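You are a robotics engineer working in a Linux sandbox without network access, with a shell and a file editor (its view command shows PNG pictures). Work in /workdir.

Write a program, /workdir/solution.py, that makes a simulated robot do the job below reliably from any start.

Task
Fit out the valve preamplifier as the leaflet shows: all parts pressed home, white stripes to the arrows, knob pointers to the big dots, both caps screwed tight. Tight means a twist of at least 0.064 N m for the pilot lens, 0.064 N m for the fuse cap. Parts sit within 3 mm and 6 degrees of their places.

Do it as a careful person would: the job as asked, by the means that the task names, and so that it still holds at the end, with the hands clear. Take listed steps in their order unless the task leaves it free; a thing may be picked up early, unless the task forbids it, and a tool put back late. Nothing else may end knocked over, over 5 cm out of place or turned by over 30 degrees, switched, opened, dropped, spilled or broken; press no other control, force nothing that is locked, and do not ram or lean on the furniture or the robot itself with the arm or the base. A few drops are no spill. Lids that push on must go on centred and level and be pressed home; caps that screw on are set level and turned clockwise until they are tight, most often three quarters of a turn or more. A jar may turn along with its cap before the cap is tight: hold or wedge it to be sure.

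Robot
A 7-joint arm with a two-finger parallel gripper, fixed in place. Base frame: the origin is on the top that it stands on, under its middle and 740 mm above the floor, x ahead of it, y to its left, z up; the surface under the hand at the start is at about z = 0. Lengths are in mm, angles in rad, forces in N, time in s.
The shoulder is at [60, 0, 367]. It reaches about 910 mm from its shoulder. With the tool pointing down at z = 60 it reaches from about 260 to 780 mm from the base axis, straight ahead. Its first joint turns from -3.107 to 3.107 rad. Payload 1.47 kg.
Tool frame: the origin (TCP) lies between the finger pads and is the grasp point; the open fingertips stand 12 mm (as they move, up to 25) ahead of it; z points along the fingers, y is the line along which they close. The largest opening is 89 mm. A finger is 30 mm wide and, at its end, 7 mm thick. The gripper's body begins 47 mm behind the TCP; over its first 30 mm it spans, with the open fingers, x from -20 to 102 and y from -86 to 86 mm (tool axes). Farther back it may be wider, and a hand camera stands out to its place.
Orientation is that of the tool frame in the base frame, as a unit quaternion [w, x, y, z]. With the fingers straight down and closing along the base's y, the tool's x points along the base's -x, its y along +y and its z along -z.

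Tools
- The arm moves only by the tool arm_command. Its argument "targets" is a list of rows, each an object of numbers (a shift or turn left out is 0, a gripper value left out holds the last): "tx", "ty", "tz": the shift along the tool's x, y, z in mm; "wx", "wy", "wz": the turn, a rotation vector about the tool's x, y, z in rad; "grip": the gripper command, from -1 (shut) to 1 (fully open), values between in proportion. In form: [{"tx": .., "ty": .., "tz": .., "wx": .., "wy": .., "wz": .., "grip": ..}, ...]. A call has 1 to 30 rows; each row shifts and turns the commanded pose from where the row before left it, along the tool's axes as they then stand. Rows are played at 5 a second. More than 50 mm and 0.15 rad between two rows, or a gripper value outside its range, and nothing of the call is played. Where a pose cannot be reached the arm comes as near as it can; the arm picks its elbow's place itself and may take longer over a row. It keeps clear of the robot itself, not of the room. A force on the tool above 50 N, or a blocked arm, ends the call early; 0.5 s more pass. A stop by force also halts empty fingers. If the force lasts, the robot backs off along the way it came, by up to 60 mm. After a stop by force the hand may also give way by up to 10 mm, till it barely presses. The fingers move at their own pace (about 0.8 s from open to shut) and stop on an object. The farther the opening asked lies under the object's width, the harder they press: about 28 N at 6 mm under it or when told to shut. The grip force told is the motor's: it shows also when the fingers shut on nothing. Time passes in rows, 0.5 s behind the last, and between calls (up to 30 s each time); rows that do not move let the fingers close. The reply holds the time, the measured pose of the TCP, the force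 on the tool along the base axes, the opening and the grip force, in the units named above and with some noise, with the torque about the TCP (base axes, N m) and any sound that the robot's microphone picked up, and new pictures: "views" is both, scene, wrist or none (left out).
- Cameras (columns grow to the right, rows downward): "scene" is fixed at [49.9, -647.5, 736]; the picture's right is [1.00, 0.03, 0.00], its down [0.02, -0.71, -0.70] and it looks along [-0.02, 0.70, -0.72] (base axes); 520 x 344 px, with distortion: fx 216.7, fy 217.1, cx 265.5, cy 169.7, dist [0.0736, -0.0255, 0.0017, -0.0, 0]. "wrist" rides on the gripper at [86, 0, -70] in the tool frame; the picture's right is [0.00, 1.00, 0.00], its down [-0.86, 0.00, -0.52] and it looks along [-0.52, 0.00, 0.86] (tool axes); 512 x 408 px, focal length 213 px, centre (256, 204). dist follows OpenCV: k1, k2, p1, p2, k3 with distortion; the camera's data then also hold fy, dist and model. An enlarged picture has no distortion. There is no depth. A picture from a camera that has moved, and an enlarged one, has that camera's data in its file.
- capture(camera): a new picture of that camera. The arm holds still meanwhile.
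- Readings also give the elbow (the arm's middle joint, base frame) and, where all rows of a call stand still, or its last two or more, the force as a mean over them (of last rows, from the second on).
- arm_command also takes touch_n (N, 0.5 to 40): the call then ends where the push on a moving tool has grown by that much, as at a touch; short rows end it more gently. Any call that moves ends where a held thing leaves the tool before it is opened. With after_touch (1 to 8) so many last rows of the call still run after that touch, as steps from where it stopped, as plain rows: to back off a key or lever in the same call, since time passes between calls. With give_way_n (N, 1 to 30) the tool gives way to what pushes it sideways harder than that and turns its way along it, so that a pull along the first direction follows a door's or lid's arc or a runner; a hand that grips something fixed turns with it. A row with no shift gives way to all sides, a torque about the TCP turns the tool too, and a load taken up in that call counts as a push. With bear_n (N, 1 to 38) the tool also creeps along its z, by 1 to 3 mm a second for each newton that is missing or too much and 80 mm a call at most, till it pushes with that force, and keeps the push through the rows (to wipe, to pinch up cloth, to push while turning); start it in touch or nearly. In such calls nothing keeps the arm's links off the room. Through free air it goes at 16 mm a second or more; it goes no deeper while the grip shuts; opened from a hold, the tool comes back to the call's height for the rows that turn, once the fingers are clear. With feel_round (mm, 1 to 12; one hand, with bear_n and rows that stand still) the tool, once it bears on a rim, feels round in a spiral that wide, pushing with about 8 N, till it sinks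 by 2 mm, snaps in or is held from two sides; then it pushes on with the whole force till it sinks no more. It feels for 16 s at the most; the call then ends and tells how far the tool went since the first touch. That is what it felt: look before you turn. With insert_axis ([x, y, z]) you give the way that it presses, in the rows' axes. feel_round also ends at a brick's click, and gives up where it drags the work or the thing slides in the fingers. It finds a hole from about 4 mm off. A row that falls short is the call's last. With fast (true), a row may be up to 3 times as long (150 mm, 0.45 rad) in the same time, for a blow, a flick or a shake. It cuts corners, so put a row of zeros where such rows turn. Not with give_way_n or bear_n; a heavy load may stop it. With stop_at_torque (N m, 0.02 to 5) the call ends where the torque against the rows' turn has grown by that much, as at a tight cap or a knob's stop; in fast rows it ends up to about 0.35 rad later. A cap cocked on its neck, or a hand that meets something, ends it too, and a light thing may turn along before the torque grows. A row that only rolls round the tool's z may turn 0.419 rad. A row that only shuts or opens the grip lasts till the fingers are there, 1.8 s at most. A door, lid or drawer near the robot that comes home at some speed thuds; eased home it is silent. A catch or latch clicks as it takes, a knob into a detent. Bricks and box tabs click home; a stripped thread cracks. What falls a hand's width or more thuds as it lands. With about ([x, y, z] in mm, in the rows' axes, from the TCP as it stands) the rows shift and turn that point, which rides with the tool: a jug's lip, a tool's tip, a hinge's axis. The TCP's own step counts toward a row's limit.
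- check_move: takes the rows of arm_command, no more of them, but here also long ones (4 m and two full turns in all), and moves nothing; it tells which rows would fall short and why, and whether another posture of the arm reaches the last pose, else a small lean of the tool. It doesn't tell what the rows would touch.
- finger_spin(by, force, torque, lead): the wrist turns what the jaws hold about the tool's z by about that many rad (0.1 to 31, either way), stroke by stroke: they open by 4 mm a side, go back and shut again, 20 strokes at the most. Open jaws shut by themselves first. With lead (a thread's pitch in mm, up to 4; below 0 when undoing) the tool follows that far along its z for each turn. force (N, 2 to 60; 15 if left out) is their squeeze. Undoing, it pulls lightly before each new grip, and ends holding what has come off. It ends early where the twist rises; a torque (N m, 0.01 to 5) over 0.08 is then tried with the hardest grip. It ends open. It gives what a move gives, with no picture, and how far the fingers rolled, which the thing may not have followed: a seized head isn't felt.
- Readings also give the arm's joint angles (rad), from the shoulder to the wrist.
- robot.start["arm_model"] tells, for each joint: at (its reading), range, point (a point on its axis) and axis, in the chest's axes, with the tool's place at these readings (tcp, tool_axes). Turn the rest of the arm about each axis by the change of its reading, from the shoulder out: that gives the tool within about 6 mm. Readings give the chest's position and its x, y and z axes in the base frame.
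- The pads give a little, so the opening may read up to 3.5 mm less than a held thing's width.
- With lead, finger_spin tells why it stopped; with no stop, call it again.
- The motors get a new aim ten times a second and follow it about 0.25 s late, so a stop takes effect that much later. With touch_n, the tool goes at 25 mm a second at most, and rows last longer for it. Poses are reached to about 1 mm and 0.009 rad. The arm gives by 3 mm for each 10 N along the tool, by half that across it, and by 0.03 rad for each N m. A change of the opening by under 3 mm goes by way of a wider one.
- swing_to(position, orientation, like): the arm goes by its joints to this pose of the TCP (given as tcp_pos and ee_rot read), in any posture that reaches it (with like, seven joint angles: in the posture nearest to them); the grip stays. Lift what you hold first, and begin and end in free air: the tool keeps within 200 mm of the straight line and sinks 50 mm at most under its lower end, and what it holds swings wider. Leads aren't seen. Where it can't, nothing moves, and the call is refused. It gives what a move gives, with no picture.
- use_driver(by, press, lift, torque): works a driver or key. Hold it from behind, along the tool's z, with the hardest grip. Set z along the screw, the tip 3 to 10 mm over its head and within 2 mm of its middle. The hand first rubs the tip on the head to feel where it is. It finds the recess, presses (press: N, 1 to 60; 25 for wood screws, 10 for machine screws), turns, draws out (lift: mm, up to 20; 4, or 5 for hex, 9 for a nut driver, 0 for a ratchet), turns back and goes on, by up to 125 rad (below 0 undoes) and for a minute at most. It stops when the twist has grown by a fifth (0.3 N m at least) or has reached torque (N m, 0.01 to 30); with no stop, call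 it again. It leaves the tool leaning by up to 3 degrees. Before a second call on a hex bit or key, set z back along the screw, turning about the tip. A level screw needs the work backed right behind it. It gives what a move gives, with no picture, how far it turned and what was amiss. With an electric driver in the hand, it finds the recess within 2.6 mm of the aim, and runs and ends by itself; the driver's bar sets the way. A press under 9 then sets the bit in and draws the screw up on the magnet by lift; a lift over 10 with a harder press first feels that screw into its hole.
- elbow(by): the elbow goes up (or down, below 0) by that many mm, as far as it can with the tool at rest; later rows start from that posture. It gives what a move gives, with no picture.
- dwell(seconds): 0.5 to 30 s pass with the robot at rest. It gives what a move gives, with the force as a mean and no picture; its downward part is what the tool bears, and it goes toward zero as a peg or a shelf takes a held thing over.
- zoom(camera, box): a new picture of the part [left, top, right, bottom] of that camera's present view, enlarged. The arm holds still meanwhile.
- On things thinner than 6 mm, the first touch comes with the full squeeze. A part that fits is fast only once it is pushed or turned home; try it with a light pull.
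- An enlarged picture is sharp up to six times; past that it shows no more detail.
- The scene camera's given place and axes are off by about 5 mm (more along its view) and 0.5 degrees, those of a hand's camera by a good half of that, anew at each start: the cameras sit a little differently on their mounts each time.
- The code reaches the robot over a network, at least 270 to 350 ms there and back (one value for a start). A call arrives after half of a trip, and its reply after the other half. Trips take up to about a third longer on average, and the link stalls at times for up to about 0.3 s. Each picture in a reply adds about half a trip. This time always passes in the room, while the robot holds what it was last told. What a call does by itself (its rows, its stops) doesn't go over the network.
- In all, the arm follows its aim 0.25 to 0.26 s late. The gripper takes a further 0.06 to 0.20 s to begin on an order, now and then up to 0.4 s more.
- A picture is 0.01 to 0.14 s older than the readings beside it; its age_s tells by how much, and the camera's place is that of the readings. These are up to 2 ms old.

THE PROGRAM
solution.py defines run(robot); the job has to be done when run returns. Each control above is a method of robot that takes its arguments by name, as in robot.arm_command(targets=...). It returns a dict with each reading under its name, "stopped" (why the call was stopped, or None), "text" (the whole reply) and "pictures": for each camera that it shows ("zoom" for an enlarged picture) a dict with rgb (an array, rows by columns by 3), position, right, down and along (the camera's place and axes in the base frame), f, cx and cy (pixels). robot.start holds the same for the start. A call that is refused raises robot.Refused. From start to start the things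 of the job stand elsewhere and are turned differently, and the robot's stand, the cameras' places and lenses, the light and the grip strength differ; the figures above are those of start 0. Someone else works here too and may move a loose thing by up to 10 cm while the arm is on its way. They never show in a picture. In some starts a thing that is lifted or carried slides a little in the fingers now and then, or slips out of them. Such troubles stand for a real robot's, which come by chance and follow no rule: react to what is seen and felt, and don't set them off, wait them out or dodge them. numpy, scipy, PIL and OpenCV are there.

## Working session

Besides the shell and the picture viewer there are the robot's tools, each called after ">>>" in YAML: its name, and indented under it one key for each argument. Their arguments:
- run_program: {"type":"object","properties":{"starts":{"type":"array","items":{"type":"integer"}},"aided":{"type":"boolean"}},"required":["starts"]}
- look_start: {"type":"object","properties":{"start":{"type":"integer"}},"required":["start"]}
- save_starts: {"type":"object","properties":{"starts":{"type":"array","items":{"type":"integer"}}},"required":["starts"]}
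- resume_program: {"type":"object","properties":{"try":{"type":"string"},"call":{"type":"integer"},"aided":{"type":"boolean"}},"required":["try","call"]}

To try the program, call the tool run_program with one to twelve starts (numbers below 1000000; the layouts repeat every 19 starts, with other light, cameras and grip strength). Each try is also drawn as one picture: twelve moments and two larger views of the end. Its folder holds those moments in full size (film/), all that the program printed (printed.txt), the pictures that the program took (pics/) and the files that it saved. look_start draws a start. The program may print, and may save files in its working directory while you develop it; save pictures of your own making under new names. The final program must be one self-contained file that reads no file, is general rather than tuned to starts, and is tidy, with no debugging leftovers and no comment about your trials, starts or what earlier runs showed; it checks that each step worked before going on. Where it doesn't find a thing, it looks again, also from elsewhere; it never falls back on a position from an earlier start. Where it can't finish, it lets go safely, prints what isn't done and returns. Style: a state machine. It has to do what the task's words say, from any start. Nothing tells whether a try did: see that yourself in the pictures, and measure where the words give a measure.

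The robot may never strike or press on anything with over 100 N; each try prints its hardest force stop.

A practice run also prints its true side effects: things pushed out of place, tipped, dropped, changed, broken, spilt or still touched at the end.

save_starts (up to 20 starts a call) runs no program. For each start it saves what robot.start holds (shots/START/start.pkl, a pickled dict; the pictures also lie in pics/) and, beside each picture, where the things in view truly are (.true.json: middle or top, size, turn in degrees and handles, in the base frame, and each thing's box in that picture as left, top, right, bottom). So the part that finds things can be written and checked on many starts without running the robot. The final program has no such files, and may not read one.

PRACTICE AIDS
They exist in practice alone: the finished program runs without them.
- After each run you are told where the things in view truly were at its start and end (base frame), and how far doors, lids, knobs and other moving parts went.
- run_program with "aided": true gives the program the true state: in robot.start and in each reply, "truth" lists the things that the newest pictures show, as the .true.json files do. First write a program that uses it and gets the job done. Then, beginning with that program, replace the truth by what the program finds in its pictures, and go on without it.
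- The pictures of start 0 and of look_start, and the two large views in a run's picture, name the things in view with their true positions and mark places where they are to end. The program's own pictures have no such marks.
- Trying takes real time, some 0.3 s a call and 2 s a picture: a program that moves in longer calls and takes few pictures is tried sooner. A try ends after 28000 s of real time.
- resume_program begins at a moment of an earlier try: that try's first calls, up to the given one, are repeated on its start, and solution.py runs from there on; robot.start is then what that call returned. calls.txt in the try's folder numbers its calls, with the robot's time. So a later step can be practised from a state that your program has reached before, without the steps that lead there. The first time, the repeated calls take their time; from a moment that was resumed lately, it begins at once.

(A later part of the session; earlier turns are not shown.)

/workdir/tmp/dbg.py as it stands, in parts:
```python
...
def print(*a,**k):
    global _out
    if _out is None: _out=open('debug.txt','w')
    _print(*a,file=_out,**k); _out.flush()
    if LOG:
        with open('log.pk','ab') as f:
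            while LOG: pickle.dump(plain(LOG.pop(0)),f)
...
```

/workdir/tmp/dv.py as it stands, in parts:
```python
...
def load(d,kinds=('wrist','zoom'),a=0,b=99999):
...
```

```bash
cd /workdir; awk '/== bulb/{f=1} f' runs/028_start207/debug.txt | grep -v "^ identify\|^ still\|^ take miss" | sed -E 's/ +/ /g; s/straighten \[[^]]*\] -> /S/' | cut -c1-210 | head -90; grep -n "lack" runs/028_start207/debug.txt | cut -c1-60
```

```text
== bulb t 1620
 study bulb [343.6 227.1 14. ] [-0. 0. 1.] mark 1.00 views 2 TRUE[-164.6 91.9 52. ] tilt 0/0
 S[0.532, -0.337, 0.012, 2.169, 0.009, 1.307, 0.794]
 plan 0.6 seat slant 0 gap 7.0 w 11.0
 fixture 0.85 [ 0.6 -0.9 -0. ] in hand: 0.59/0.59 [-1. 0. 0.] share 0.43 moved [-0.1 0. -0.1] 0.1 mark 0.0 0.00 TRUE[ 51.4 11. -36.8] tilt 0/0
 trim [0. 0.3] [0. 0.3] [0. 0.3] [0. 0.3] [0. 0.3] put [-0.4 -0.2 11.9] [-0.9 -1. 2.4] False felt [-0.4 -1.3 -5.2] [-0.6 -1.3 4. ] False stopped in row 3: the force on the tool passed its limit at 50 N (the rea
 pressed [-0.4 1.7 -0.5] [0.4 0.4 2. ]
 seated: share 0.78 [-0. -0.4 0.6] mark 0.0 1.00 TRUE[52. 11.4 -2.5] tilt 0/0
== fuse t 1684
 S[1.524, -0.335, -0.019, 2.168, -0.007, 1.309, 1.152]
 study fuse [186.5 191.8 16. ] [0. 0. 1.] mark 1.00 views 2 TRUE[-0.5 -0.8 -0. ] tilt 0/0
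 plan 0.5 seat slant 15 gap 7.0 w 6
 fixture 0.74 [-0.5 -0.6 0. ] in hand: 0.50/0.50 [-1. 0. 0.] share 0.44 moved [-0.2 0. -0.1] 0.1 mark 0.0 0.00 TRUE[0.1 0.2 0.5] tilt 0/0
 trim [ 0. -0.9] [0.4 0.1] [ 0.3 -0.1] [ 0.3 -0.1] [ 0.3 -0.1] put [-0.1 -0.3 10. ] [-0.6 -0.1 -0.1] False felt [ 0.4 -2.7 -5.2] [-0.6 -0.5 1.4] False stopped in row 3: it sank and bears again, or is held from 
 pressed [-0.1 1.5 -0.1] [ 0.8 -0.3 0.8]
 seated: share 0.88 [-0.3 -0.1 0.3] mark 0.0 1.00 TRUE[-0.9 -0. -0. ] tilt 0/0
== pilot lens t 1751
 study lens [370.4 -79.2 16. ] [-0. -0. 1.] mark 1.00 views 2 TRUE[-86.4 423.2 54. ] tilt 0/0
 plan 1.4 [ 546. -113. 0.] slant 0 gap 7.0 w 24.8
 in hand: 0.69/0.69 [0. 0. 0.] share 0.89 moved [-0. -0. 0.] 0.1 mark 0.0 0.00 TRUE[-261.8 457.7 32.9] tilt 0/0
 trim [-1.1 0. ] [ 0.1 -0.4] [ 0.1 -0.4] [ 0.1 -0.4] [ 0.1 -0.4] put [ 1. 0. -0.1] [ 0.3 -0.4 1.1] False
== pilot lens t 1792
 study lens [ 547.5 -113.2 16. ] [0. 0. 1.] mark 1.00 views 2 TRUE[-263.5 457.2 54. ] tilt 0/0
 S[-0.084, -0.335, -0.005, 2.168, 0.0, 1.307, -0.328]
 plan 1.8 seat slant 0 gap 7.0 w 24.8
 fixture 0.90 [-0.2 -0.5 -0. ] in hand: 0.73/0.73 [0. 1. 0.] share 0.66 moved [-0.2 0. -0.1] 0.1 mark 0.0 0.00 TRUE[262.9 61. -47.7] tilt 0/0
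 trim [0.2 0.2] [0.2 0.2] [0.2 0.2] [0.2 0.2] [0.2 0.2] put [-0.4 -1.2 -1.1] [-2.6 0.4 -4.8] False
 spin [ 16.1 -24. -13.9] 3.526 it has come off its thread and is still held [0.534, 0.084, 0.997, 2.943, -0.504, 0.194, -0.553]
 spin [ 18.1 -26.3 -16.3] 3.526 the force on the tool passed its limit at 50 N (the readings are from after the stop); the commanded pose is now the measured one [0.576, 0.098, 0.93, 2.939, -0.581, 0.194, -0.49
 spin [ 20. -27.8 -16.2] 3.5429999999999997 the force on the tool passed its limit at 50 N (the readings are from after the stop); the commanded pose is now the measured one [0.581, 0.087, 0.922, 2.95, -0.552, 
 spin [ 21.1 -29. -16.3] 3.5429999999999997 the force on the tool passed its limit at 50 N (the readings are from after the stop); the commanded pose is now the measured one [0.574, 0.082, 0.925, 2.955, -0.546,
 spin [ 23.7 -31.5 -16.5] 3.5429999999999997 the force on the tool passed its limit at 52 N (the readings are from after the stop); the commanded pose is now the measured one [0.539, 0.075, 0.951, 2.969, -0.513
 spin [ 25.4 -32.8 -16.5] 3.5429999999999997 the force on the tool passed its limit at 86 N (the readings are from after the stop); the commanded pose is now the measured one [0.517, 0.07, 0.969, 2.978, -0.494,
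tighten: the lens did not screw down as it should
 recover [ 47. 250. 79.] [-0.4 1.9 -4.1] 24.3 None [0.51, 0.072, 0.963, 2.985, -0.503, 0.134, -0.517] TRUE[254.6 96.3 8.4] tilt 0/0
 S[0.984, -0.084, 0.707, 3.014, 0.339, 0.227, -1.127]
 replan 1.3 seat
 S[0.984, -0.091, 0.703, 3.011, 0.361, 0.241, -1.15]
carry: the arm was stopped on its way: stopped in row 2: the force on the tool passed its limit at 63 N (the readings are from after the stop); the commanded pose is now the measured one
 recover [ 54. 242. 93.] [ 1.3 1. -21.1] 24.3 stopped in row 2: the force on the tool passed its limit at 63 N (the readings are from after the stop); the commanded pose is now the measured one [0.981, -0.091, 
 S[0.995, -0.091, 0.693, 3.019, 0.391, 0.229, -1.182]
 replan 1.3 seat
 S[0.998, -0.096, 0.684, 3.019, 0.41, 0.236, -1.206]
carry: the arm was stopped on its way: stopped in row 2: the force on the tool passed its limit at 59 N (the readings are from after the stop); the commanded pose is now the measured one
 recover [ 58. 238. 93.] [ 0.8 0.7 -20.2] 24.3 stopped in row 2: the force on the tool passed its limit at 59 N (the readings are from after the stop); the commanded pose is now the measured one [0.995, -0.096,
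 S[1.009, -0.103, 0.672, 3.026, 0.443, 0.232, -1.236]
 replan 1.2 [ 546. -113. 0.]
carry: the arm was stopped on its way: stopped in row 2: the force on the tool passed its limit at 75 N (the readings are from after the stop); the commanded pose is now the measured one
 recover [ 61. 238. 98.] [ 0.9 4.8 -19.1] 24.3 stopped in row 2: the force on the tool passed its limit at 75 N (the readings are from after the stop); the commanded pose is now the measured one [1.019, -0.129,
 S[1.026, -0.136, 0.665, 3.028, 0.49, 0.262, -1.269]
 replan 1.2 [546. 43. 0.]
carry: the arm was stopped on its way: stopped in row 2: the force on the tool passed its limit at 50 N (the readings are from after the stop); the commanded pose is now the measured one
 recover [ 61. 237. 105.] [ -3.1 0.1 -16.6] 24.3 stopped in row 2: the force on the tool passed its limit at 50 N (the readings are from after the stop); the commanded pose is now the measured one [1.04, -0.182
 S[1.466, -0.335, 0.031, 2.169, 0.007, 1.307, -0.922]
 replan 1.2 [ -6. 583. -0.]
carry: the lens did not arrive above its place
 recover [ -7. 582. 54.] [-1.1 -0.1 -0.9] 0.0 None [1.564, 0.805, 0.134, 1.721, -0.164, 0.623, -1.632] TRUE[ 313.9 -237. 34.1] tilt 0/0
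 S[1.445, -0.332, 0.049, 2.162, 0.012, 1.314, -1.175]
 seek lens [ -7. 582. 20.] 200 [([73.0, 396.0, 71.0], 0.15), ([7.0, 381.0, 71.0], 0.1), ([166.0, 689.0, 13.0], 0.1), ([-35.0, 407.0, 66.0], 0.09)]
== pilot lens t 1956
== pilot lens t 1967
== fuse cap t 1976
 study fuse cap [392.9 192.8 12.1] [ 0. -0. 1.] mark 1.00 views 2 
 plan 1.0 seat slant 0 gap 7.0 w 23.0
 fixture 0.22 [0.8 1.1 0. ] found again True [ 18.7 -28.7 0. ] 11.5
carry: the place for the fuse cap has moved
 recover [147. 424. 318.] [ 0.1 -0.8 -0.6] 22.8 None [1.147, 0.145, 0.15, 1.869, 0.129, 1.45, -0.574] 
 S[1.323, -0.337, 0.035, 2.169, 0.016, 1.306, -0.485]
 replan 0.4 seat
 fixture 0.93 [-0. 0.7 0. ] in hand: 0.81/0.81 [-1. 0. 0.] share 0.65 moved [-0.1 0. -0.1] 0.1 mark 0.0 0.00 
 trim [-0.7 -0.6] [0.5 0.2] [-0.2 -0.9] [-0.3 0.1] [-0.3 0.1] put [-0.2 -0.1 2.3] [-0.9 0.2 -0.5] False
 spin [-0.6 -0.1 0.9] 4.398 None [1.203, 0.311, -0.232, 2.417, 0.164, 0.424, 0.304]
 spin [-0.4 -0.2 -0.5] 8.796 None [1.26, 0.321, -0.286, 2.41, 0.204, 0.431, 1.536]
 spin [-0.7 0. -1.3] 13.193999999999999 None [1.386, 0.342, -0.401, 2.405, 0.314, 0.442, 2.716]
 spin [-0.4 -0.2 -2. ] 16.021 the twist at the wrist rose to the torque asked for [1.407, 0.347, -0.421, 2.403, 0.335, 0.445, 2.152]
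 seated: share 0.98 [-0.4 0.2 -2.9] mark 0.0 1.00 
 S[0.993, -0.335, -0.037, 2.169, -0.014, 1.306, 1.15]
 push -4.6 [214. 237. 48.] [-12. 26. -0.] [ 0.26 -0.14 0.96]
 pushed [-2.8 6.7 1. ] [ 0.6 -0.9 0.3] stopped in row 8: the force on the tool changed by as much as was asked; the commanded pose now lies on the row's line, as far along as the tool got
 found again True [ 9.1 -20.1 0. ] 0.1
 lack 23.2 (32.344697663800055, 0.1994391872526315)
 S[1.23, -0.337, 0.072, 2.171, 0.028, 1.304, 1.112]
 push -4.5 [213. 238. 48.] [-12. 26. -0.] [ 0.26 -0.14 0.96]
 pushed [-2.8 5.1 0.3] [-0.1 -0.2 -0.4] stopped in row 8: the force on the tool changed by as much as was asked; the commanded pose now lies on the row's line, as far along as the tool got
 found again True [ 9.8 -21.9 0. ] 0.0
 lack 23.3 (32.25705626049368, 0.20005401778246182)
 S[0.925, -0.339, -0.003, 2.173, 0.0, 1.302, -0.895]
 push -4.5 [212. 238. 48.] [-12. 26. -0.] [ 0.26 -0.14 0.96]
 pushed [-4.3 8. -0.3] [ 0.1 0.5 -0.2] stopped in row 8: the force on the tool changed by as much as was asked; the commanded pose now lies on the row's line, as far along as the tool got
 found again True [ 8. -18.7 0. ] 0.2
184: identify black knob [360. -24.  10.] 0.64: [('black kno
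185: study black knob [360.7 -24.   10.2] [-0.  0.  1.] mark
217: identify black knob [533.  92.  10.] 0.55: [('black kno
218: study black knob [532.3  90.6  10.3] [-0.  0.  1.] mark
323: lack 23.2 (32.344697663800055, 0.1994391872526315)
328: lack 23.3 (32.25705626049368, 0.20005401778246182)
333: lack 19.9 (28.57510879328167, 0.19675758791062253)
338: lack 18.7 (27.353558541405647, 0.19519610990544994)
343: lack 16.8 (25.26697260982666, 0.19370791177560212)
352: lack 0.0 (10.836031766907627, 0.15433831712649917)
```

```bash
cd /workdir; n=$(grep -n finger_spin runs/028_start207/texts.txt | head -1 | cut -d: -f1); sed -n "$((n-22)),$((n+12))p" runs/028_start207/texts.txt | cut -c1-430
```

```text
978 arm_command 1802.7 [440.4, -33.1, 397.7] [-0.1, 1.1, 0.5] 88.5 [2.429, 0.386, -2.613, 2.162, 0.194, 1.326, -0.506] | joints allow a turn about the tool's z of: [4.538, -2.618] stops so far: 2, the hardest at 50 N
979 swing_to 1807.0 [439.1, -33.6, 400.4] [-0.2, 0.0, 0.0] 88.5 [-0.084, -0.335, -0.005, 2.168, 0.0, 1.307, -0.328] | stops so far: 2, the hardest at 50 N
980 check_move None None None None None | every row is in reach
981 arm_command 1811.8 [547.5, -113.8, 73.2] [0.3, -0.6, 0.0] 38.6 [-0.176, 0.555, -0.051, 2.107, 0.051, 0.487, -0.539] | joints allow a turn about the tool's z of: [4.189, -3.316] stops so far: 2, the hardest at 50 N
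982 zoom None None None None None | 3.58 times; it has an f, cx and cy of its own
983 arm_command 1813.6 [547.3, -113.7, 74.3] [0.7, -0.1, -0.6] 38.6 [-0.183, 0.548, -0.044, 2.121, 0.058, 0.466, -0.548] | joints allow a turn about the tool's z of: [4.189, -3.316] stops so far: 2, the hardest at 50 N
984 arm_command 1815.2 [546.8, -112.7, 53.4] [1.0, 0.8, 0.0] 38.6 [-0.178, 0.606, -0.045, 2.101, 0.054, 0.44, -0.539] | joints allow a turn about the tool's z of: [4.363, -3.316] stops so far: 2, the hardest at 50 N
985 arm_command 1816.7 [547.5, -114.2, 38.5] [1.4, 0.2, -0.9] 38.6 [-0.183, 0.648, -0.042, 2.087, 0.056, 0.412, -0.543] | joints allow a turn about the tool's z of: [4.363, -3.316] stops so far: 2, the hardest at 50 N
986 arm_command 1817.7 [547.2, -113.1, 35.1] [-0.6, 0.1, -0.9] 38.6 [-0.194, 0.653, -0.031, 2.096, 0.059, 0.387, -0.557] | joints allow a turn about the tool's z of: [4.363, -3.316] stops so far: 2, the hardest at 50 N
987 arm_command 1818.8 [547.5, -113.3, 33.6] [-0.8, -0.4, -0.6] 38.6 [-0.194, 0.66, -0.031, 2.086, 0.065, 0.4, -0.553] | joints allow a turn about the tool's z of: [4.363, -3.316] stops so far: 2, the hardest at 50 N
988 arm_command 1820.2 [547.6, -113.1, 33.8] [0.4, -0.1, -0.7] 24.3 [-0.182, 0.66, -0.042, 2.084, 0.056, 0.401, -0.541] | joints allow a turn about the tool's z of: [4.363, -3.316] stops so far: 2, the hardest at 50 N
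989 zoom None None None None None | 2.98 times; it has an f, cx and cy of its own
990 arm_command 1822.3 [547.6, -113.0, 64.1] [0.6, 0.8, -1.1] 24.3 [-0.176, 0.578, -0.047, 2.105, 0.051, 0.463, -0.536] | joints allow a turn about the tool's z of: [4.189, -3.316] stops so far: 2, the hardest at 50 N
991 arm_command 1828.8 [23.3, 282.6, 141.6] [0.7, -0.3, 0.4] 24.3 [1.018, -0.267, 0.785, 2.889, 0.407, 0.476, -1.115] | joints allow a turn about the tool's z of: [1.92, -2.094] stops so far: 2, the hardest at 50 N
992 zoom None None None None None | 1.00 times; it has an f, cx and cy of its own
993 arm_command 1830.4 [20.8, 283.1, 135.4] [-0.1, 0.4, -0.7] 24.3 [1.002, -0.23, 0.808, 2.889, 0.386, 0.442, -1.091] | joints allow a turn about the tool's z of: [1.92, -2.094] stops so far: 2, the hardest at 50 N
994 zoom None None None None None | 2.98 times; it has an f, cx and cy of its own
995 arm_command 1832.3 [21.8, 282.6, 125.2] [-0.5, -0.7, -0.7] 24.3 [0.965, -0.175, 0.829, 2.892, 0.337, 0.393, -1.063] | joints allow a turn about the tool's z of: [2.094, -2.094] stops so far: 2, the hardest at 50 N
996 arm_command 1833.3 [21.9, 283.0, 120.1] [-0.3, 0.0, -0.3] 24.3 [0.939, -0.14, 0.843, 2.89, 0.298, 0.367, -1.037] | joints allow a turn about the tool's z of: [2.094, -2.094] stops so far: 2, the hardest at 50 N
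997 arm_command 1837.8 [21.3, 281.6, 94.9] [-2.6, 0.4, -4.8] 24.3 [0.812, 0.028, 0.866, 2.901, -0.136, 0.225, -0.731] | joints allow a turn about the tool's z of: [3.84, -3.142] stops so far: 2, the hardest at 50 N stopped in row 18: the force on the tool changed by as much as was asked; the commanded pose now lies on the row's line, as far along as the tool got
998 arm_command 1838.9 [21.4, 282.1, 94.8] [-1.8, -5.7, 5.1] 24.3 [0.81, 0.033, 0.862, 2.896, -0.154, 0.232, -0.719] | joints allow a turn about the tool's z of: [3.84, -3.142] stops so far: 2, the hardest at 50 N
999 arm_command 1840.0 [21.4, 281.7, 96.6] [-0.3, -0.1, -0.4] 24.3 [0.812, 0.016, 0.88, 2.902, -0.101, 0.229, -0.75] | joints allow a turn about the tool's z of: [3.84, -3.142] stops so far: 2, the hardest at 50 N
1000 finger_spin 1876.0 [37.8, 258.8, 82.1] [0.2, -3.8, 2.2] 24.3 [0.534, 0.084, 0.997, 2.943, -0.504, 0.194, -0.553] | heard: pop stops so far: 2, the hardest at 50 N fingers rolled: 3.526 strokes: 4 stopped: it has come off its thread and is still held
1001 arm_command 1877.1 [37.8, 258.8, 82.0] [-0.7, -2.0, 1.0] 24.3 [0.534, 0.084, 0.995, 2.943, -0.504, 0.194, -0.552] | joints allow a turn about the tool's z of: [3.84, -2.967] stops so far: 2, the hardest at 50 N stopped in row 2: the force on the tool changed by as much as was asked; the commanded pose now lies on the row's line, as far along as the tool got
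1002 finger_spin 1879.3 [39.8, 256.5, 79.7] [-0.6, -4.8, 8.7] 24.3 [0.576, 0.098, 0.93, 2.939, -0.581, 0.194, -0.499] | stops so far: 3, the hardest at 50 N stopped: the force on the tool passed its limit at 50 N (the readings are from after the stop); the commanded pose is now the measured one fingers rolled: 0.0 strokes: 0
1003 arm_command 1880.3 [39.8, 256.5, 79.7] [-0.1, -0.7, -1.0] 24.3 [0.576, 0.098, 0.929, 2.941, -0.583, 0.192, -0.497] | joints allow a turn about the tool's z of: [3.665, -2.967] stops so far: 3, the hardest at 50 N stopped in row 1: the force on the tool changed by as much as was asked; the commanded pose now lies on the row's line, as far along as the tool got
1004 finger_spin 1888.3 [41.7, 255.0, 79.8] [0.3, 1.6, 0.5] 24.3 [0.581, 0.087, 0.922, 2.95, -0.552, 0.182, -0.431] | stops so far: 4, the hardest at 50 N stopped: the force on the tool passed its limit at 50 N (the readings are from after the stop); the commanded pose is now the measured one fingers rolled: 0.017 strokes: 1
1005 arm_command 1889.5 [41.7, 255.1, 79.8] [-0.4, -2.6, 4.3] 24.3 [0.583, 0.089, 0.922, 2.948, -0.552, 0.185, -0.431] | joints allow a turn about the tool's z of: [3.665, -3.142] stops so far: 4, the hardest at 50 N stopped in row 2: the force on the tool changed by as much as was asked; the commanded pose now lies on the row's line, as far along as the tool got
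1006 finger_spin 1891.1 [42.8, 253.8, 79.7] [0.2, 2.2, 0.1] 24.3 [0.574, 0.082, 0.925, 2.955, -0.546, 0.176, -0.442] | stops so far: 5, the hardest at 50 N stopped: the force on the tool passed its limit at 50 N (the readings are from after the stop); the commanded pose is now the measured one fingers rolled: 0.0 strokes: 0
1007 arm_command 1892.1 [43.0, 253.9, 79.6] [1.6, -8.5, 18.4] 24.3 [0.567, 0.086, 0.932, 2.953, -0.536, 0.182, -0.452] | joints allow a turn about the tool's z of: [3.665, -3.142] stops so far: 5, the hardest at 50 N stopped in row 1: the force on the tool changed by as much as was asked; the commanded pose now lies on the row's line, as far along as the tool got
1008 finger_spin 1895.2 [45.4, 251.3, 79.5] [0.9, -2.4, 2.7] 24.3 [0.539, 0.075, 0.951, 2.969, -0.513, 0.162, -0.487] | stops so far: 6, the hardest at 52 N stopped: the force on the tool passed its limit at 52 N (the readings are from after the stop); the commanded pose is now the measured one fingers rolled: 0.0 strokes: 0
1009 arm_command 1896.4 [45.4, 251.3, 79.5] [-0.2, -2.8, 8.5] 24.3 [0.541, 0.075, 0.948, 2.969, -0.517, 0.162, -0.483] | joints allow a turn about the tool's z of: [3.665, -3.142] stops so far: 6, the hardest at 52 N stopped in row 2: the force on the tool changed by as much as was asked; the commanded pose now lies on the row's line, as far along as the tool got
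1010 finger_spin 1897.9 [47.1, 250.0, 79.5] [3.8, 5.2, -16.9] 24.3 [0.517, 0.07, 0.969, 2.978, -0.494, 0.152, -0.508] | stops so far: 7, the hardest at 86 N stopped: the force on the tool passed its limit at 86 N (the readings are from after the stop); the commanded pose is now the measured one fingers rolled: 0.0 strokes: 0
1011 finger_spin 1899.8 [47.1, 250.0, 79.3] [2.2, 0.7, -0.5] 24.3 [0.503, 0.073, 0.972, 2.983, -0.494, 0.138, -0.524] | stops so far: 8, the hardest at 86 N stopped: the force on the tool passed its limit at 50 N (the readings are from after the stop); the commanded pose is now the measured one fingers rolled: 0.0 strokes: 0
1012 arm_command 1900.8 [47.1, 249.9, 79.3] [-0.4, 1.9, -4.1] 24.3 [0.51, 0.072, 0.963, 2.985, -0.503, 0.134, -0.517] | joints allow a turn about the tool's z of: [2.094, -0.175] stops so far: 8, the hardest at 86 N
```

```bash
cd /workdir; grep -h "^ spin" runs/028_start{191,198,202,208}/debug.txt runs/024_*/debug.txt | sed -E 's/ +/ /g; s/the twist at the wrist rose to the torque asked for/TIGHT/' | cut -c1-130; cat tmp/kin.py
```

```text
 spin [-0.9 0.1 -1.5] 4.398 None [1.042, 0.628, 0.265, 1.915, -0.258, 0.637, 0.543]
 spin [-1. 0.8 -2.6] 8.796 None [1.314, 0.614, -0.021, 1.913, 0.026, 0.627, 1.604]
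 spin [-0.9 0.4 -3.4] 12.356 TIGHT [1.285, 0.614, 0.009, 1.916, -0.003, 0.618, 1.299]
 spin [-0.1 0.5 -1.2] 4.398 None [0.628, 0.005, 0.41, 2.869, -0.03, 0.265, 0.483]
 spin [-0.7 0.6 -2.5] 8.796 None [0.616, 0.014, 0.421, 2.864, -0.049, 0.271, 1.759]
 spin [-1.3 0.9 -3.7] 12.077 TIGHT [0.593, 0.017, 0.443, 2.868, -0.042, 0.26, 1.529]
 spin [ 0.4 -0. -1.8] 4.398 None [0.082, 0.389, -0.084, 2.318, 0.072, 0.435, 0.269]
 spin [-0.2 0.1 -2.7] 8.796 None [0.344, 0.415, -0.326, 2.307, 0.3, 0.459, 1.358]
 spin [-0.1 0.4 -3.7] 12.425999999999998 TIGHT [0.262, 0.408, -0.251, 2.309, 0.23, 0.452, 0.995]
 spin [-0.3 0. -2. ] 4.398 None [-0.086, 0.138, -0.508, 2.749, 0.215, 0.295, 0.764]
 spin [-1.2 -1. -2.7] 8.796 None [0.169, 0.173, -0.73, 2.742, 0.375, 0.304, 1.899]
 spin [-0.9 0.2 -3.6] 12.408999999999999 TIGHT [0.075, 0.161, -0.641, 2.754, 0.354, 0.278, 1.569]
 spin [ 0.2 -0.4 -2.1] 4.398 None [1.21, 0.185, -0.061, 2.658, 0.026, 0.293, 0.44]
 spin [ 0. -0.1 -3.1] 8.796 None [1.388, 0.197, -0.218, 2.649, 0.119, 0.305, 1.637]
 spin [-0.1 -0.1 -4.7] 12.356 TIGHT [1.412, 0.204, -0.237, 2.649, 0.14, 0.298, 1.33]
 spin [ 0. 0. -1.1] 4.398 None [1.716, 0.634, -1.703, 3.026, -1.847, -0.653, 1.222]
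 spin [ 0.2 0. -2.1] 8.796 None [1.686, 0.855, -1.63, 3.037, -1.721, -0.86, 2.403]
 spin [ 0.3 -0.5 -4. ] 12.338999999999999 TIGHT [1.745, 0.431, -1.73, 2.993, -2.012, -0.459, 0.091]
 spin [-0.2 -0.9 -2.1] 4.398 None [0.534, 0.051, 0.229, 2.857, -0.054, 0.239, 0.487]
 spin [-0.2 -0.7 -2.6] 8.796 None [0.59, 0.054, 0.178, 2.852, -0.014, 0.246, 1.714]
 spin [-0.4 -0.8 -3. ] 12.146999999999998 TIGHT [0.538, 0.058, 0.229, 2.854, -0.002, 0.241, 1.445]
 spin [-0.1 0. -1.9] 4.398 None [0.757, 0.351, -0.641, 2.459, 0.483, 0.443, 3.037]
 spin [-0.3 -0.2 -3.4] 8.796 None [0.503, 0.309, -0.41, 2.461, 0.307, 0.424, 1.274]
 spin [-0. -0.5 -4. ] 12.425999999999998 TIGHT [0.384, 0.297, -0.304, 2.464, 0.241, 0.415, 0.963]
 spin [-1.2 2.1 -3.8] 7.994 None
 spin [-0.5 1.1 -4.2] 12.357 TIGHT
 spin [ 0.5 0.1 -2.9] 7.994 None
 spin [-0.2 -0.7 -3.8] 12.549 TIGHT
 spin [-0.2 -0.5 -1.8] 7.994 None
 spin [-0.1 0. -2.7] 12.549 TIGHT
 spin [ 0.5 -0.4 -2.7] 7.994 None
 spin [ 0.3 -0.4 -4.2] 12.288 TIGHT
 spin [ 0.5 0.2 -2.5] 7.994 None
 spin [ 0.5 0.5 -4.2] 12.375 TIGHT
 spin [ 0.1 -0.4 -3. ] 7.994 None
 spin [-0.1 0.1 -4.2] 12.567 TIGHT
 spin [ 0.2 0.6 -2.4] 7.994 None
 spin [ 0.1 0.3 -3.2] 12.375 TIGHT
 spin [ 2.2 -19.4 -0.5] 4.887 the arm was blocked (hand on something outside); the commanded pose is now the measured one
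 spin [ 2.8 -18.8 -0.1] 4.887 the arm was blocked (hand on something outside); the commanded pose is now the measured one
 spin [ 10.5 -19.5 -2. ] 9.425 None
 spin [-0.7 0.2 -2.9] 7.994 None
 spin [-1.1 0.3 -4. ] 12.183 TIGHT
 spin [-1.1 -1.4 -2.6] 7.994 None
 spin [-0.7 -0.1 -3.9] 12.445 TIGHT
from ds import *
M=pickle.load(open('/workdir/shots/0/start.pkl','rb'))['arm_model']
AT,PT,AX,RG=(np.array(M[k]) for k in ('at','point','axis','range')); PT=PT+Z*367; AX=unit(AX)
def fk(q):
    T=Pose(); J=[]
    for k in range(7):
        J.append((T.out(PT[k]),T.R@AX[k])); R=turn(AX[k]*(q[k]-AT[k])); T=T@Pose(PT[k]-R@PT[k],R)
    return T@Pose(np.array(M['tcp'])+Z*367,np.diag([-1.,1,-1])),J
def step(q,goal,n=8):
    for _ in range(n):
        T,J=fk(q); e=np.r_[(goal.p-T.p)/300,rotvec_of(goal.R@T.R.T)]
        A=np.array([np.r_[np.cross(a,T.p-p)/300,a] for p,a in J]).T
        q=np.clip(q+A.T@np.linalg.solve(A@A.T+1e-4*np.eye(6),e),RG[:,0],RG[:,1])
    return q,fk(q)[0].gap(goal)
if __name__=='__main__':
    r=np.random.default_rng(0); n=0
    while n<25:
        q=np.array([r.uniform(-1,1),r.uniform(-.5,1.7),0,r.uniform(0,3.1),r.uniform(-1.5,1.5),r.uniform(-.3,2.5),r.uniform(-3,3)]); T,J=fk(q)
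        if not(0<T.p[2]<300 and T.R[2,2]<-.4): continue
        n+=1; m=joint_room(T.p,T.R); sp=norm(J[4][0]-SHOULDER)
        print(q[[1,3,4,5,6]],'r %.0f'%stretch(T.p),'span %.0f %.0f'%(sp,m[1]*50+135),'bend %.2f %.2f'%(np.sin(q[5]),m[3]*.3+.25),'roll %.2f %.2f %.2f'%(np.pi-abs(q[6]),m[4]*.6+.35,np.pi-abs(wrist_parts(T.p,T.R)[0]-np.pi)))
```

```bash
cd /workdir; python3 - <<'E'
import re
for s,keys in ((199,['-0.016, 0.115','0.213, -0.688']),(202,['1.143, 0.113','1.375, -0.698','1.096, 0.108'])):
    T=open(f'runs/028_start{s}/texts.txt').read().split('\n')
    for k in keys:
        i=next(i for i,l in enumerate(T) if k in l)
        for l in T[i-3:i+2]: print(re.sub(r'\[[^\]]*\] (\d+\.\d \[)',r'\1',l,1)[:175].replace('joints allow a turn about the tool\'s z of',''))
        print()
E
awk '/== fuse t/{f=1} f' runs/028_start201/debug.txt | grep -v "^ identify\|^ still\|^ take miss" | sed -E 's/ +/ /g; s/straighten \[[^]]*\] -> /S/' | cut -c1-200 | head -30;  grep -n "check_move" runs/028_start201/texts.txt | grep -v "every row is in reach" | awk -F: '$1>700' | cut -c40-330 | head -4
```

```text
958 arm_command 1733.0 [323.6, -274.4, 399.8] 12.6 [-1.492, -0.408, 0.574, 2.162, 0.222, 1.335, 0.363] | : [3.491, -3.665]
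959 swing_to 1734.9 [324.8, -273.6, 399.9] 12.6 [-0.782, -0.337, -0.017, 2.171, -0.007, 1.302, 0.574] | 
960 arm_command 1739.6 [300.9, -242.0, 329.5] 0.0 [-0.368, -0.468, -0.368, 2.449, -0.185, 1.145, -1.791] | : [6.109, -2.094]
961 arm_command 1745.9 [299.5, -243.8, 330.2] 0.0 [-0.016, 0.115, -0.836, 1.937, -3.056, -1.129, 1.094] | : [2.967, -4.014]
962 arm_command 1748.2 [200.2, -139.4, 141.2] 0.0 [0.75, 0.211, -1.702, 2.71, -2.697, -0.503, 1.012] | : [2.967, -4.538]

1117 arm_command 2052.3 [87.0, -379.9, 401.7] 22.7 [-1.422, -0.333, -0.068, 2.162, -0.019, 1.312, -1.028] | : [4.712, -2.094]
1118 swing_to 2053.3 [87.1, -379.9, 400.7] 22.7 [-1.422, -0.333, -0.068, 2.164, -0.019, 1.309, -1.028] | 
1119 arm_command 2056.6 [299.2, -243.0, 329.5] 22.7 [-0.932, -0.445, 0.127, 2.459, 0.054, 1.124, -2.002] | : [6.109, -1.222]
1120 arm_command 2063.0 [299.7, -241.4, 330.2] 22.7 [0.213, -0.688, -0.831, 2.423, -0.518, 1.276, -1.482] | : [5.061, -2.094]
1121 arm_command 2065.0 [201.4, -139.3, 145.6] 22.7 [-0.22, -0.806, -0.906, 3.133, -0.899, 0.808, -1.122] | : [4.363, -2.094]

719 arm_command 1266.5 [410.1, 146.4, 401.3] 12.8 [0.496, -0.339, -0.084, 2.168, -0.03, 1.312, -0.991] | : [5.236, -3.142]
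720 swing_to 1267.7 [410.2, 147.9, 399.9] 12.8 [0.398, -0.333, 0.002, 2.168, 0.0, 1.309, -1.014] | 
721 arm_command 1270.0 [381.3, 118.5, 329.4] 0.1 [0.52, -0.438, -0.148, 2.452, -0.07, 1.127, -1.892] | : [5.585, -2.094]
722 arm_command 1276.4 [380.0, 119.0, 331.1] 0.1 [1.143, 0.113, -0.846, 1.937, -3.056, -1.131, 1.094] | : [2.967, -4.014]
723 arm_command 1279.0 [208.9, 56.5, 139.6] 0.1 [2.286, 0.278, -2.145, 2.857, -2.634, -0.489, 0.888] | : [2.967, -1.047]

873 arm_command 1561.9 [386.8, -194.5, 399.4] 23.0 [-0.707, -0.339, 0.145, 2.169, 0.051, 1.307, -0.932] | : [5.061, -2.269]
874 swing_to 1563.2 [387.3, -193.2, 400.1] 23.0 [-0.548, -0.335, 0.012, 2.169, 0.005, 1.309, -0.887] | 
875 arm_command 1567.0 [380.2, 120.0, 330.0] 23.0 [0.117, -0.449, 0.218, 2.454, 0.098, 1.129, -2.033] | : [4.712, -1.222]
876 arm_command 1573.4 [380.7, 117.4, 329.2] 23.0 [1.375, -0.698, -0.85, 2.419, -0.529, 1.279, -1.477] | : [5.061, -2.094]
877 arm_command 1575.9 [211.1, 55.6, 169.7] 23.0 [1.187, -2.021, -1.319, 3.164, -1.319, 2.018, -0.733] | out of reach, approached as far as the arm can: row 7 (row 7: joint 2,

882 arm_command 1585.9 [416.9, 130.5, 400.2] 23.0 [0.356, -0.333, -0.002, 2.166, -0.007, 1.311, -1.154] | : [5.236, -2.094]
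883 swing_to 1586.9 [417.4, 130.6, 400.0] 23.0 [0.358, -0.335, -0.005, 2.169, -0.002, 1.306, -1.159] | 
884 arm_command 1589.0 [379.8, 119.8, 330.6] 23.0 [0.482, -0.438, -0.103, 2.45, -0.061, 1.131, -1.892] | : [5.585, -2.094]
885 arm_command 1595.4 [380.6, 118.1, 329.9] 23.0 [1.096, 0.108, -0.799, 1.941, -3.06, -1.124, 1.1] | : [2.967, -4.014]
886 arm_command 1597.9 [208.3, 55.6, 145.9] 23.0 [2.316, 0.309, -2.187, 2.857, -2.628, -0.524, 0.857] | : [3.142, -1.047]

== fuse t 1286
 study fuse [162.7 46.5 16. ] [-0. -0. 1.] mark 1.00 views 2 TRUE[-0.7 -0.5 0. ] tilt 0/0
 plan 2.9 [162. 46. -0.] slant 30 gap 7.0 w 6
 fixture 0.75 [ 0.6 -0.6 -0. ] in hand: 0.52/0.49 [-3. -1. 0.] share 0.70 moved [-0.1 0. -0.1] 0.0 mark 0.0 0.00 TRUE[-1.2 -0.3 0.8] tilt 1/0
 trim [-0.5 -0.1] [0.1 0.3] [0.1 0.3] [0.1 0.3] [0.1 0.3] put [ 0.2 0.7 11.9] [0.1 0.2 0.2] False felt [ 4. 2.1 -1.1] [ 0.8 -0.3 1.3] False stopped in row 3: it sank and bears again, or is held from t
== fuse t 1338
 study fuse [163.7 48.1 16. ] [-0. -0. 1.] mark 1.00 views 2 TRUE[-0.7 -0.1 -0. ] tilt 0/0
 plan 2.8 [162. 46. -0.] slant 30 gap 7.0 w 6
 fixture 0.73 [ 1.6 1.7 -0. ] found again False [1. 2. 0.] 1.7
 in hand: 0.54/0.54 [-1. 0. -0.05] share 0.56 moved [-0.1 0. -0.1] 0.0 mark 0.0 0.00 TRUE[-1.7 -0.5 0.2] tilt 0/0
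 trim [ 0.1 -0.3] [ 0.1 -0.3] [ 0.1 -0.3] [ 0.1 -0.3] [ 0.1 -0.3] put [-0.3 -0.4 11.2] [0.1 0.1 0.5] False felt [ 4.5 -2.6 -3.4] [2.8 3.4 9.9] False None
== fuse t 1417
 study fuse [165. 45.1 16. ] [0. 0. 1.] mark 1.00 views 2 TRUE[ 0. -0.1 -0. ] tilt 0/0
 plan 2.8 [164. 48. -0.] slant 30 gap 7.0 w 6
 fixture 0.60 [ 0.1 -2. -0. ] found again False [ 3.2 -3.2 0. ] 5.2
 in hand: 0.56/0.54 [-2. -1. 0.] share 0.48 moved [-0.1 0. -0.1] 0.0 mark 0.0 0.00 TRUE[-0.9 -0.3 0.1] tilt 0/0
 trim [0.5 0.7] [0.2 0.7] [-0.4 -0.4] [0.1 0.1] [0.1 0.1] put [-0.6 0.4 11.5] [-0.1 0.4 -0.3] False felt [-0.2 -4.1 -3.3] [2.8 0.8 6.4] False None
== fuse t 1501
 study fuse [163.2 41.2 16. ] [-0. 0. 1.] mark 1.00 views 2 TRUE[-0.2 -0.2 -0. ] tilt 0/0
 plan 2.9 [165. 45. -0.] slant 30 gap 7.0 w 6
 fixture 0.42 [-0.9 -0.7 -0. ] S[0.34, -0.335, 0.005, 2.169, -0.002, 1.306, 0.522]
 found again False [-0.7 -5.1 -0. ] 0.9
 in hand: 0.50/0.50 [-1. 0. -0.05] share 0.53 moved [-0.1 -0. -0.1] 0.0 mark 0.0 0.00 TRUE[ 0.2 -0.6 0.2] tilt 0/0
 trim [ 1.5 -0.3] [0.4 0.2] [-0.1 0.1] [-0.1 0.1] [-0.1 0.1] put [-0.5 -0.4 11.1] [ 0.2 0.2 -0.1] False felt [ 1.3 -1.1 -3.1] [1.6 0.2 4.7] False None
== fuse t 1586
 study fuse [167.3 39.5 16. ] [ 0. -0. 1.] mark 1.00 views 2 TRUE[-0.3 -0.5 -0. ] tilt 0/0
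 plan 2.8 [164. 40. -0.] slant 30 gap 7.0 w 6
 fixture 0.80 [ 2.1 -0.5 -0. ] found again False [ 2.9 -0.4 0. ] 1.4
 in hand: 0.48/0.48 [-1. 0. 0.] share 0.70 moved [ 0. -0. 0.] 0.0 mark 0.0 0.00 TRUE[-0.4 0.5 0.3] tilt 0/0
 trim [1.4 0.1] [-0.8 -0.5] [0.2 0.7] [ 0.8 -0.3] [0.3 0.2] put [-0.8 1.2 0.2] [0.4 0.2 0.5] False
None | would fall short: row 28 (row 28: the arm would meet the robot's body; short by 16.0 mm and 0.0 rad; no clear posture reaches the last pose from here; it does with the tool turned by [-0.122, 0.436, -0.262] rad about the base axes)
None | would fall short: row 28 (row 28: the arm would meet the robot's body; short by 17.0 mm and 0.0 rad; no clear posture reaches the last pose from here; it does with the tool turned by [-0.122, 0.436, -0.262] rad about the base axes)
None | would fall short: row 13, 14, 15, 28 (row 13: the arm would meet the robot's body; short by 28.0 mm and 0.0 rad; no clear posture reaches the last pose from here; it does with the tool turned by [-0.122, 0.436, -0.262] rad about the base axes)
None | would fall short: row 28 (row 28: the arm would meet the robot's body; short by 18.0 mm and 0.0 rad; no clear posture reaches the last pose from here; it does with the tool turned by [-0.105, 0.349, -0.367] rad about the base axes)<stdin>:6: DeprecationWarning: 'count' is passed as positional argument
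```

```bash
cd /workdir; grep -n "swing_to" runs/028_start202/texts.txt | head -3 | cut -c1-200; ls tmp/*.py | tr '\n' ' '; grep -l "check_move" tmp/*.py; ls runs | tr '\n' ' ' | cut -c1-1500; python3 - <<'E'
import pickle
M=pickle.load(open('/workdir/shots/0/start.pkl','rb'))['arm_model']; print(M['range'])
E
```

```text
2:2 swing_to 5.8 [432.5, 75.9, 400.1] [-0.3, 0.7, -0.1] 88.7 [0.208, -0.339, -0.003, 2.173, -0.005, 1.302, -1.155] | 
62:62 swing_to 106.0 [86.8, -379.4, 399.1] [0.1, -0.2, 1.6] 88.7 [-1.443, -0.332, -0.049, 2.168, -0.016, 1.307, -1.148] | 
70:70 swing_to 121.2 [319.7, 277.7, 399.9] [0.2, -0.4, 0.3] 88.7 [0.806, -0.335, 0.009, 2.169, 0.005, 1.307, -1.161] | 
tmp/dbg.py tmp/ds.py tmp/dv.py tmp/e.py tmp/e1.py tmp/e10.py tmp/e11.py tmp/e2.py tmp/e3.py tmp/e4.py tmp/e5.py tmp/e6.py tmp/e8.py tmp/e9.py tmp/ed.py tmp/ed1.py tmp/ed2.py tmp/ed_a.py tmp/exp2.py tmp/explib.py tmp/final.py tmp/kin.py tmp/lint.py tmp/m.py tmp/meas1.py tmp/meas2.py tmp/meas3.py tmp/meas4.py tmp/meas5.py tmp/o2.py tmp/odd.py tmp/ortho.py tmp/sheet.py tmp/sol.py tmp/t1.py tmp/t10.py tmp/t11.py tmp/t12.py tmp/t13.py tmp/t14.py tmp/t15.py tmp/t16.py tmp/t2.py tmp/t20.py tmp/t21.py tmp/t22.py tmp/t23.py tmp/t24.py tmp/t25.py tmp/t26.py tmp/t27.py tmp/t28.py tmp/t29.py tmp/t3.py tmp/t30.py tmp/t31.py tmp/t32.py tmp/t33.py tmp/t34.py tmp/t35.py tmp/t36.py tmp/t37.py tmp/t38.py tmp/t39.py tmp/t4.py tmp/t40.py tmp/t41.py tmp/t42.py tmp/t43.py tmp/t44.py tmp/t45.py tmp/t46.py tmp/t47.py tmp/t48.py tmp/t49.py tmp/t5.py tmp/t50.py tmp/t51.py tmp/t52.py tmp/t53.py tmp/t54.py tmp/t55.py tmp/t56.py tmp/t57.py tmp/t58.py tmp/t59.py tmp/t6.py tmp/t60.py tmp/t61.py tmp/t62.py tmp/t63.py tmp/t64.py tmp/t65.py tmp/t7.py tmp/t70.py tmp/t71.py tmp/t72.py tmp/t73.py tmp/t74.py tmp/t75.py tmp/t76.py tmp/t77.py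 tmp/t78.py tmp/t79.py tmp/t8.py tmp/t80.py tmp/t81.py tmp/t82.py tmp/t9.py tmp/x1.py tmp/x1d.py tmp/x2.py tmp/x2d.py tmp/e10.py
tmp/e8.py
tmp/e9.py
tmp/final.py
tmp/sol.py
tmp/t14.py
002_start2 003_start2 004_start2 005_start21 005_start3 006_start3 007_start0 007_start3 007_start6 008_start1 008_start10 008_start2 008_start4 008_start5 008_start7 008_start8 008_start9 009_start3 010_start3 011_start3 012_start3 013_start19 013_start20 013_start21 013_start22 013_start23 013_start24 013_start25 013_start26 013_start27 013_start28 014_start29 014_start30 014_start31 014_start32 014_start33 014_start34 014_start35 014_start36 014_start37 015_start38 015_start41 015_start43 015_start46 015_start53 015_start55 016_start38 017_start8 018_start1 018_start3 019_start1 019_start3 020_start1 021_start57 021_start58 021_start59 021_start60 021_start61 021_start62 021_start63 021_start64 021_start65 021_start67 022_start3 023_start31 024_start66 024_start68 024_start69 024_start70 024_start71 024_start72 024_start73 024_start74 024_start78 024_start82 025_start66 025_start68 025_start69 025_start73 025_start74 025_start82 025_start85 025_start87 025_start88 025_start93 026_start66 027_start101 027_start103 027_start104 027_start106 027_start107 027_start110 027_start113 027_start95 027_start96 027_start98 028_start190 028_start191 028_start196 028_start198 028_start199 028_start201 028_start202 028_start205 028_start207 028_start208 
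[[-3.05433, 3.05433], [-2.02458, 2.05949], [-3.05433, 3.05433], [-0.05236, 3.15905], [-3.05433, 3.05433], [-1.65806, 3.10669], [-3.05433, 3.05433]]
```

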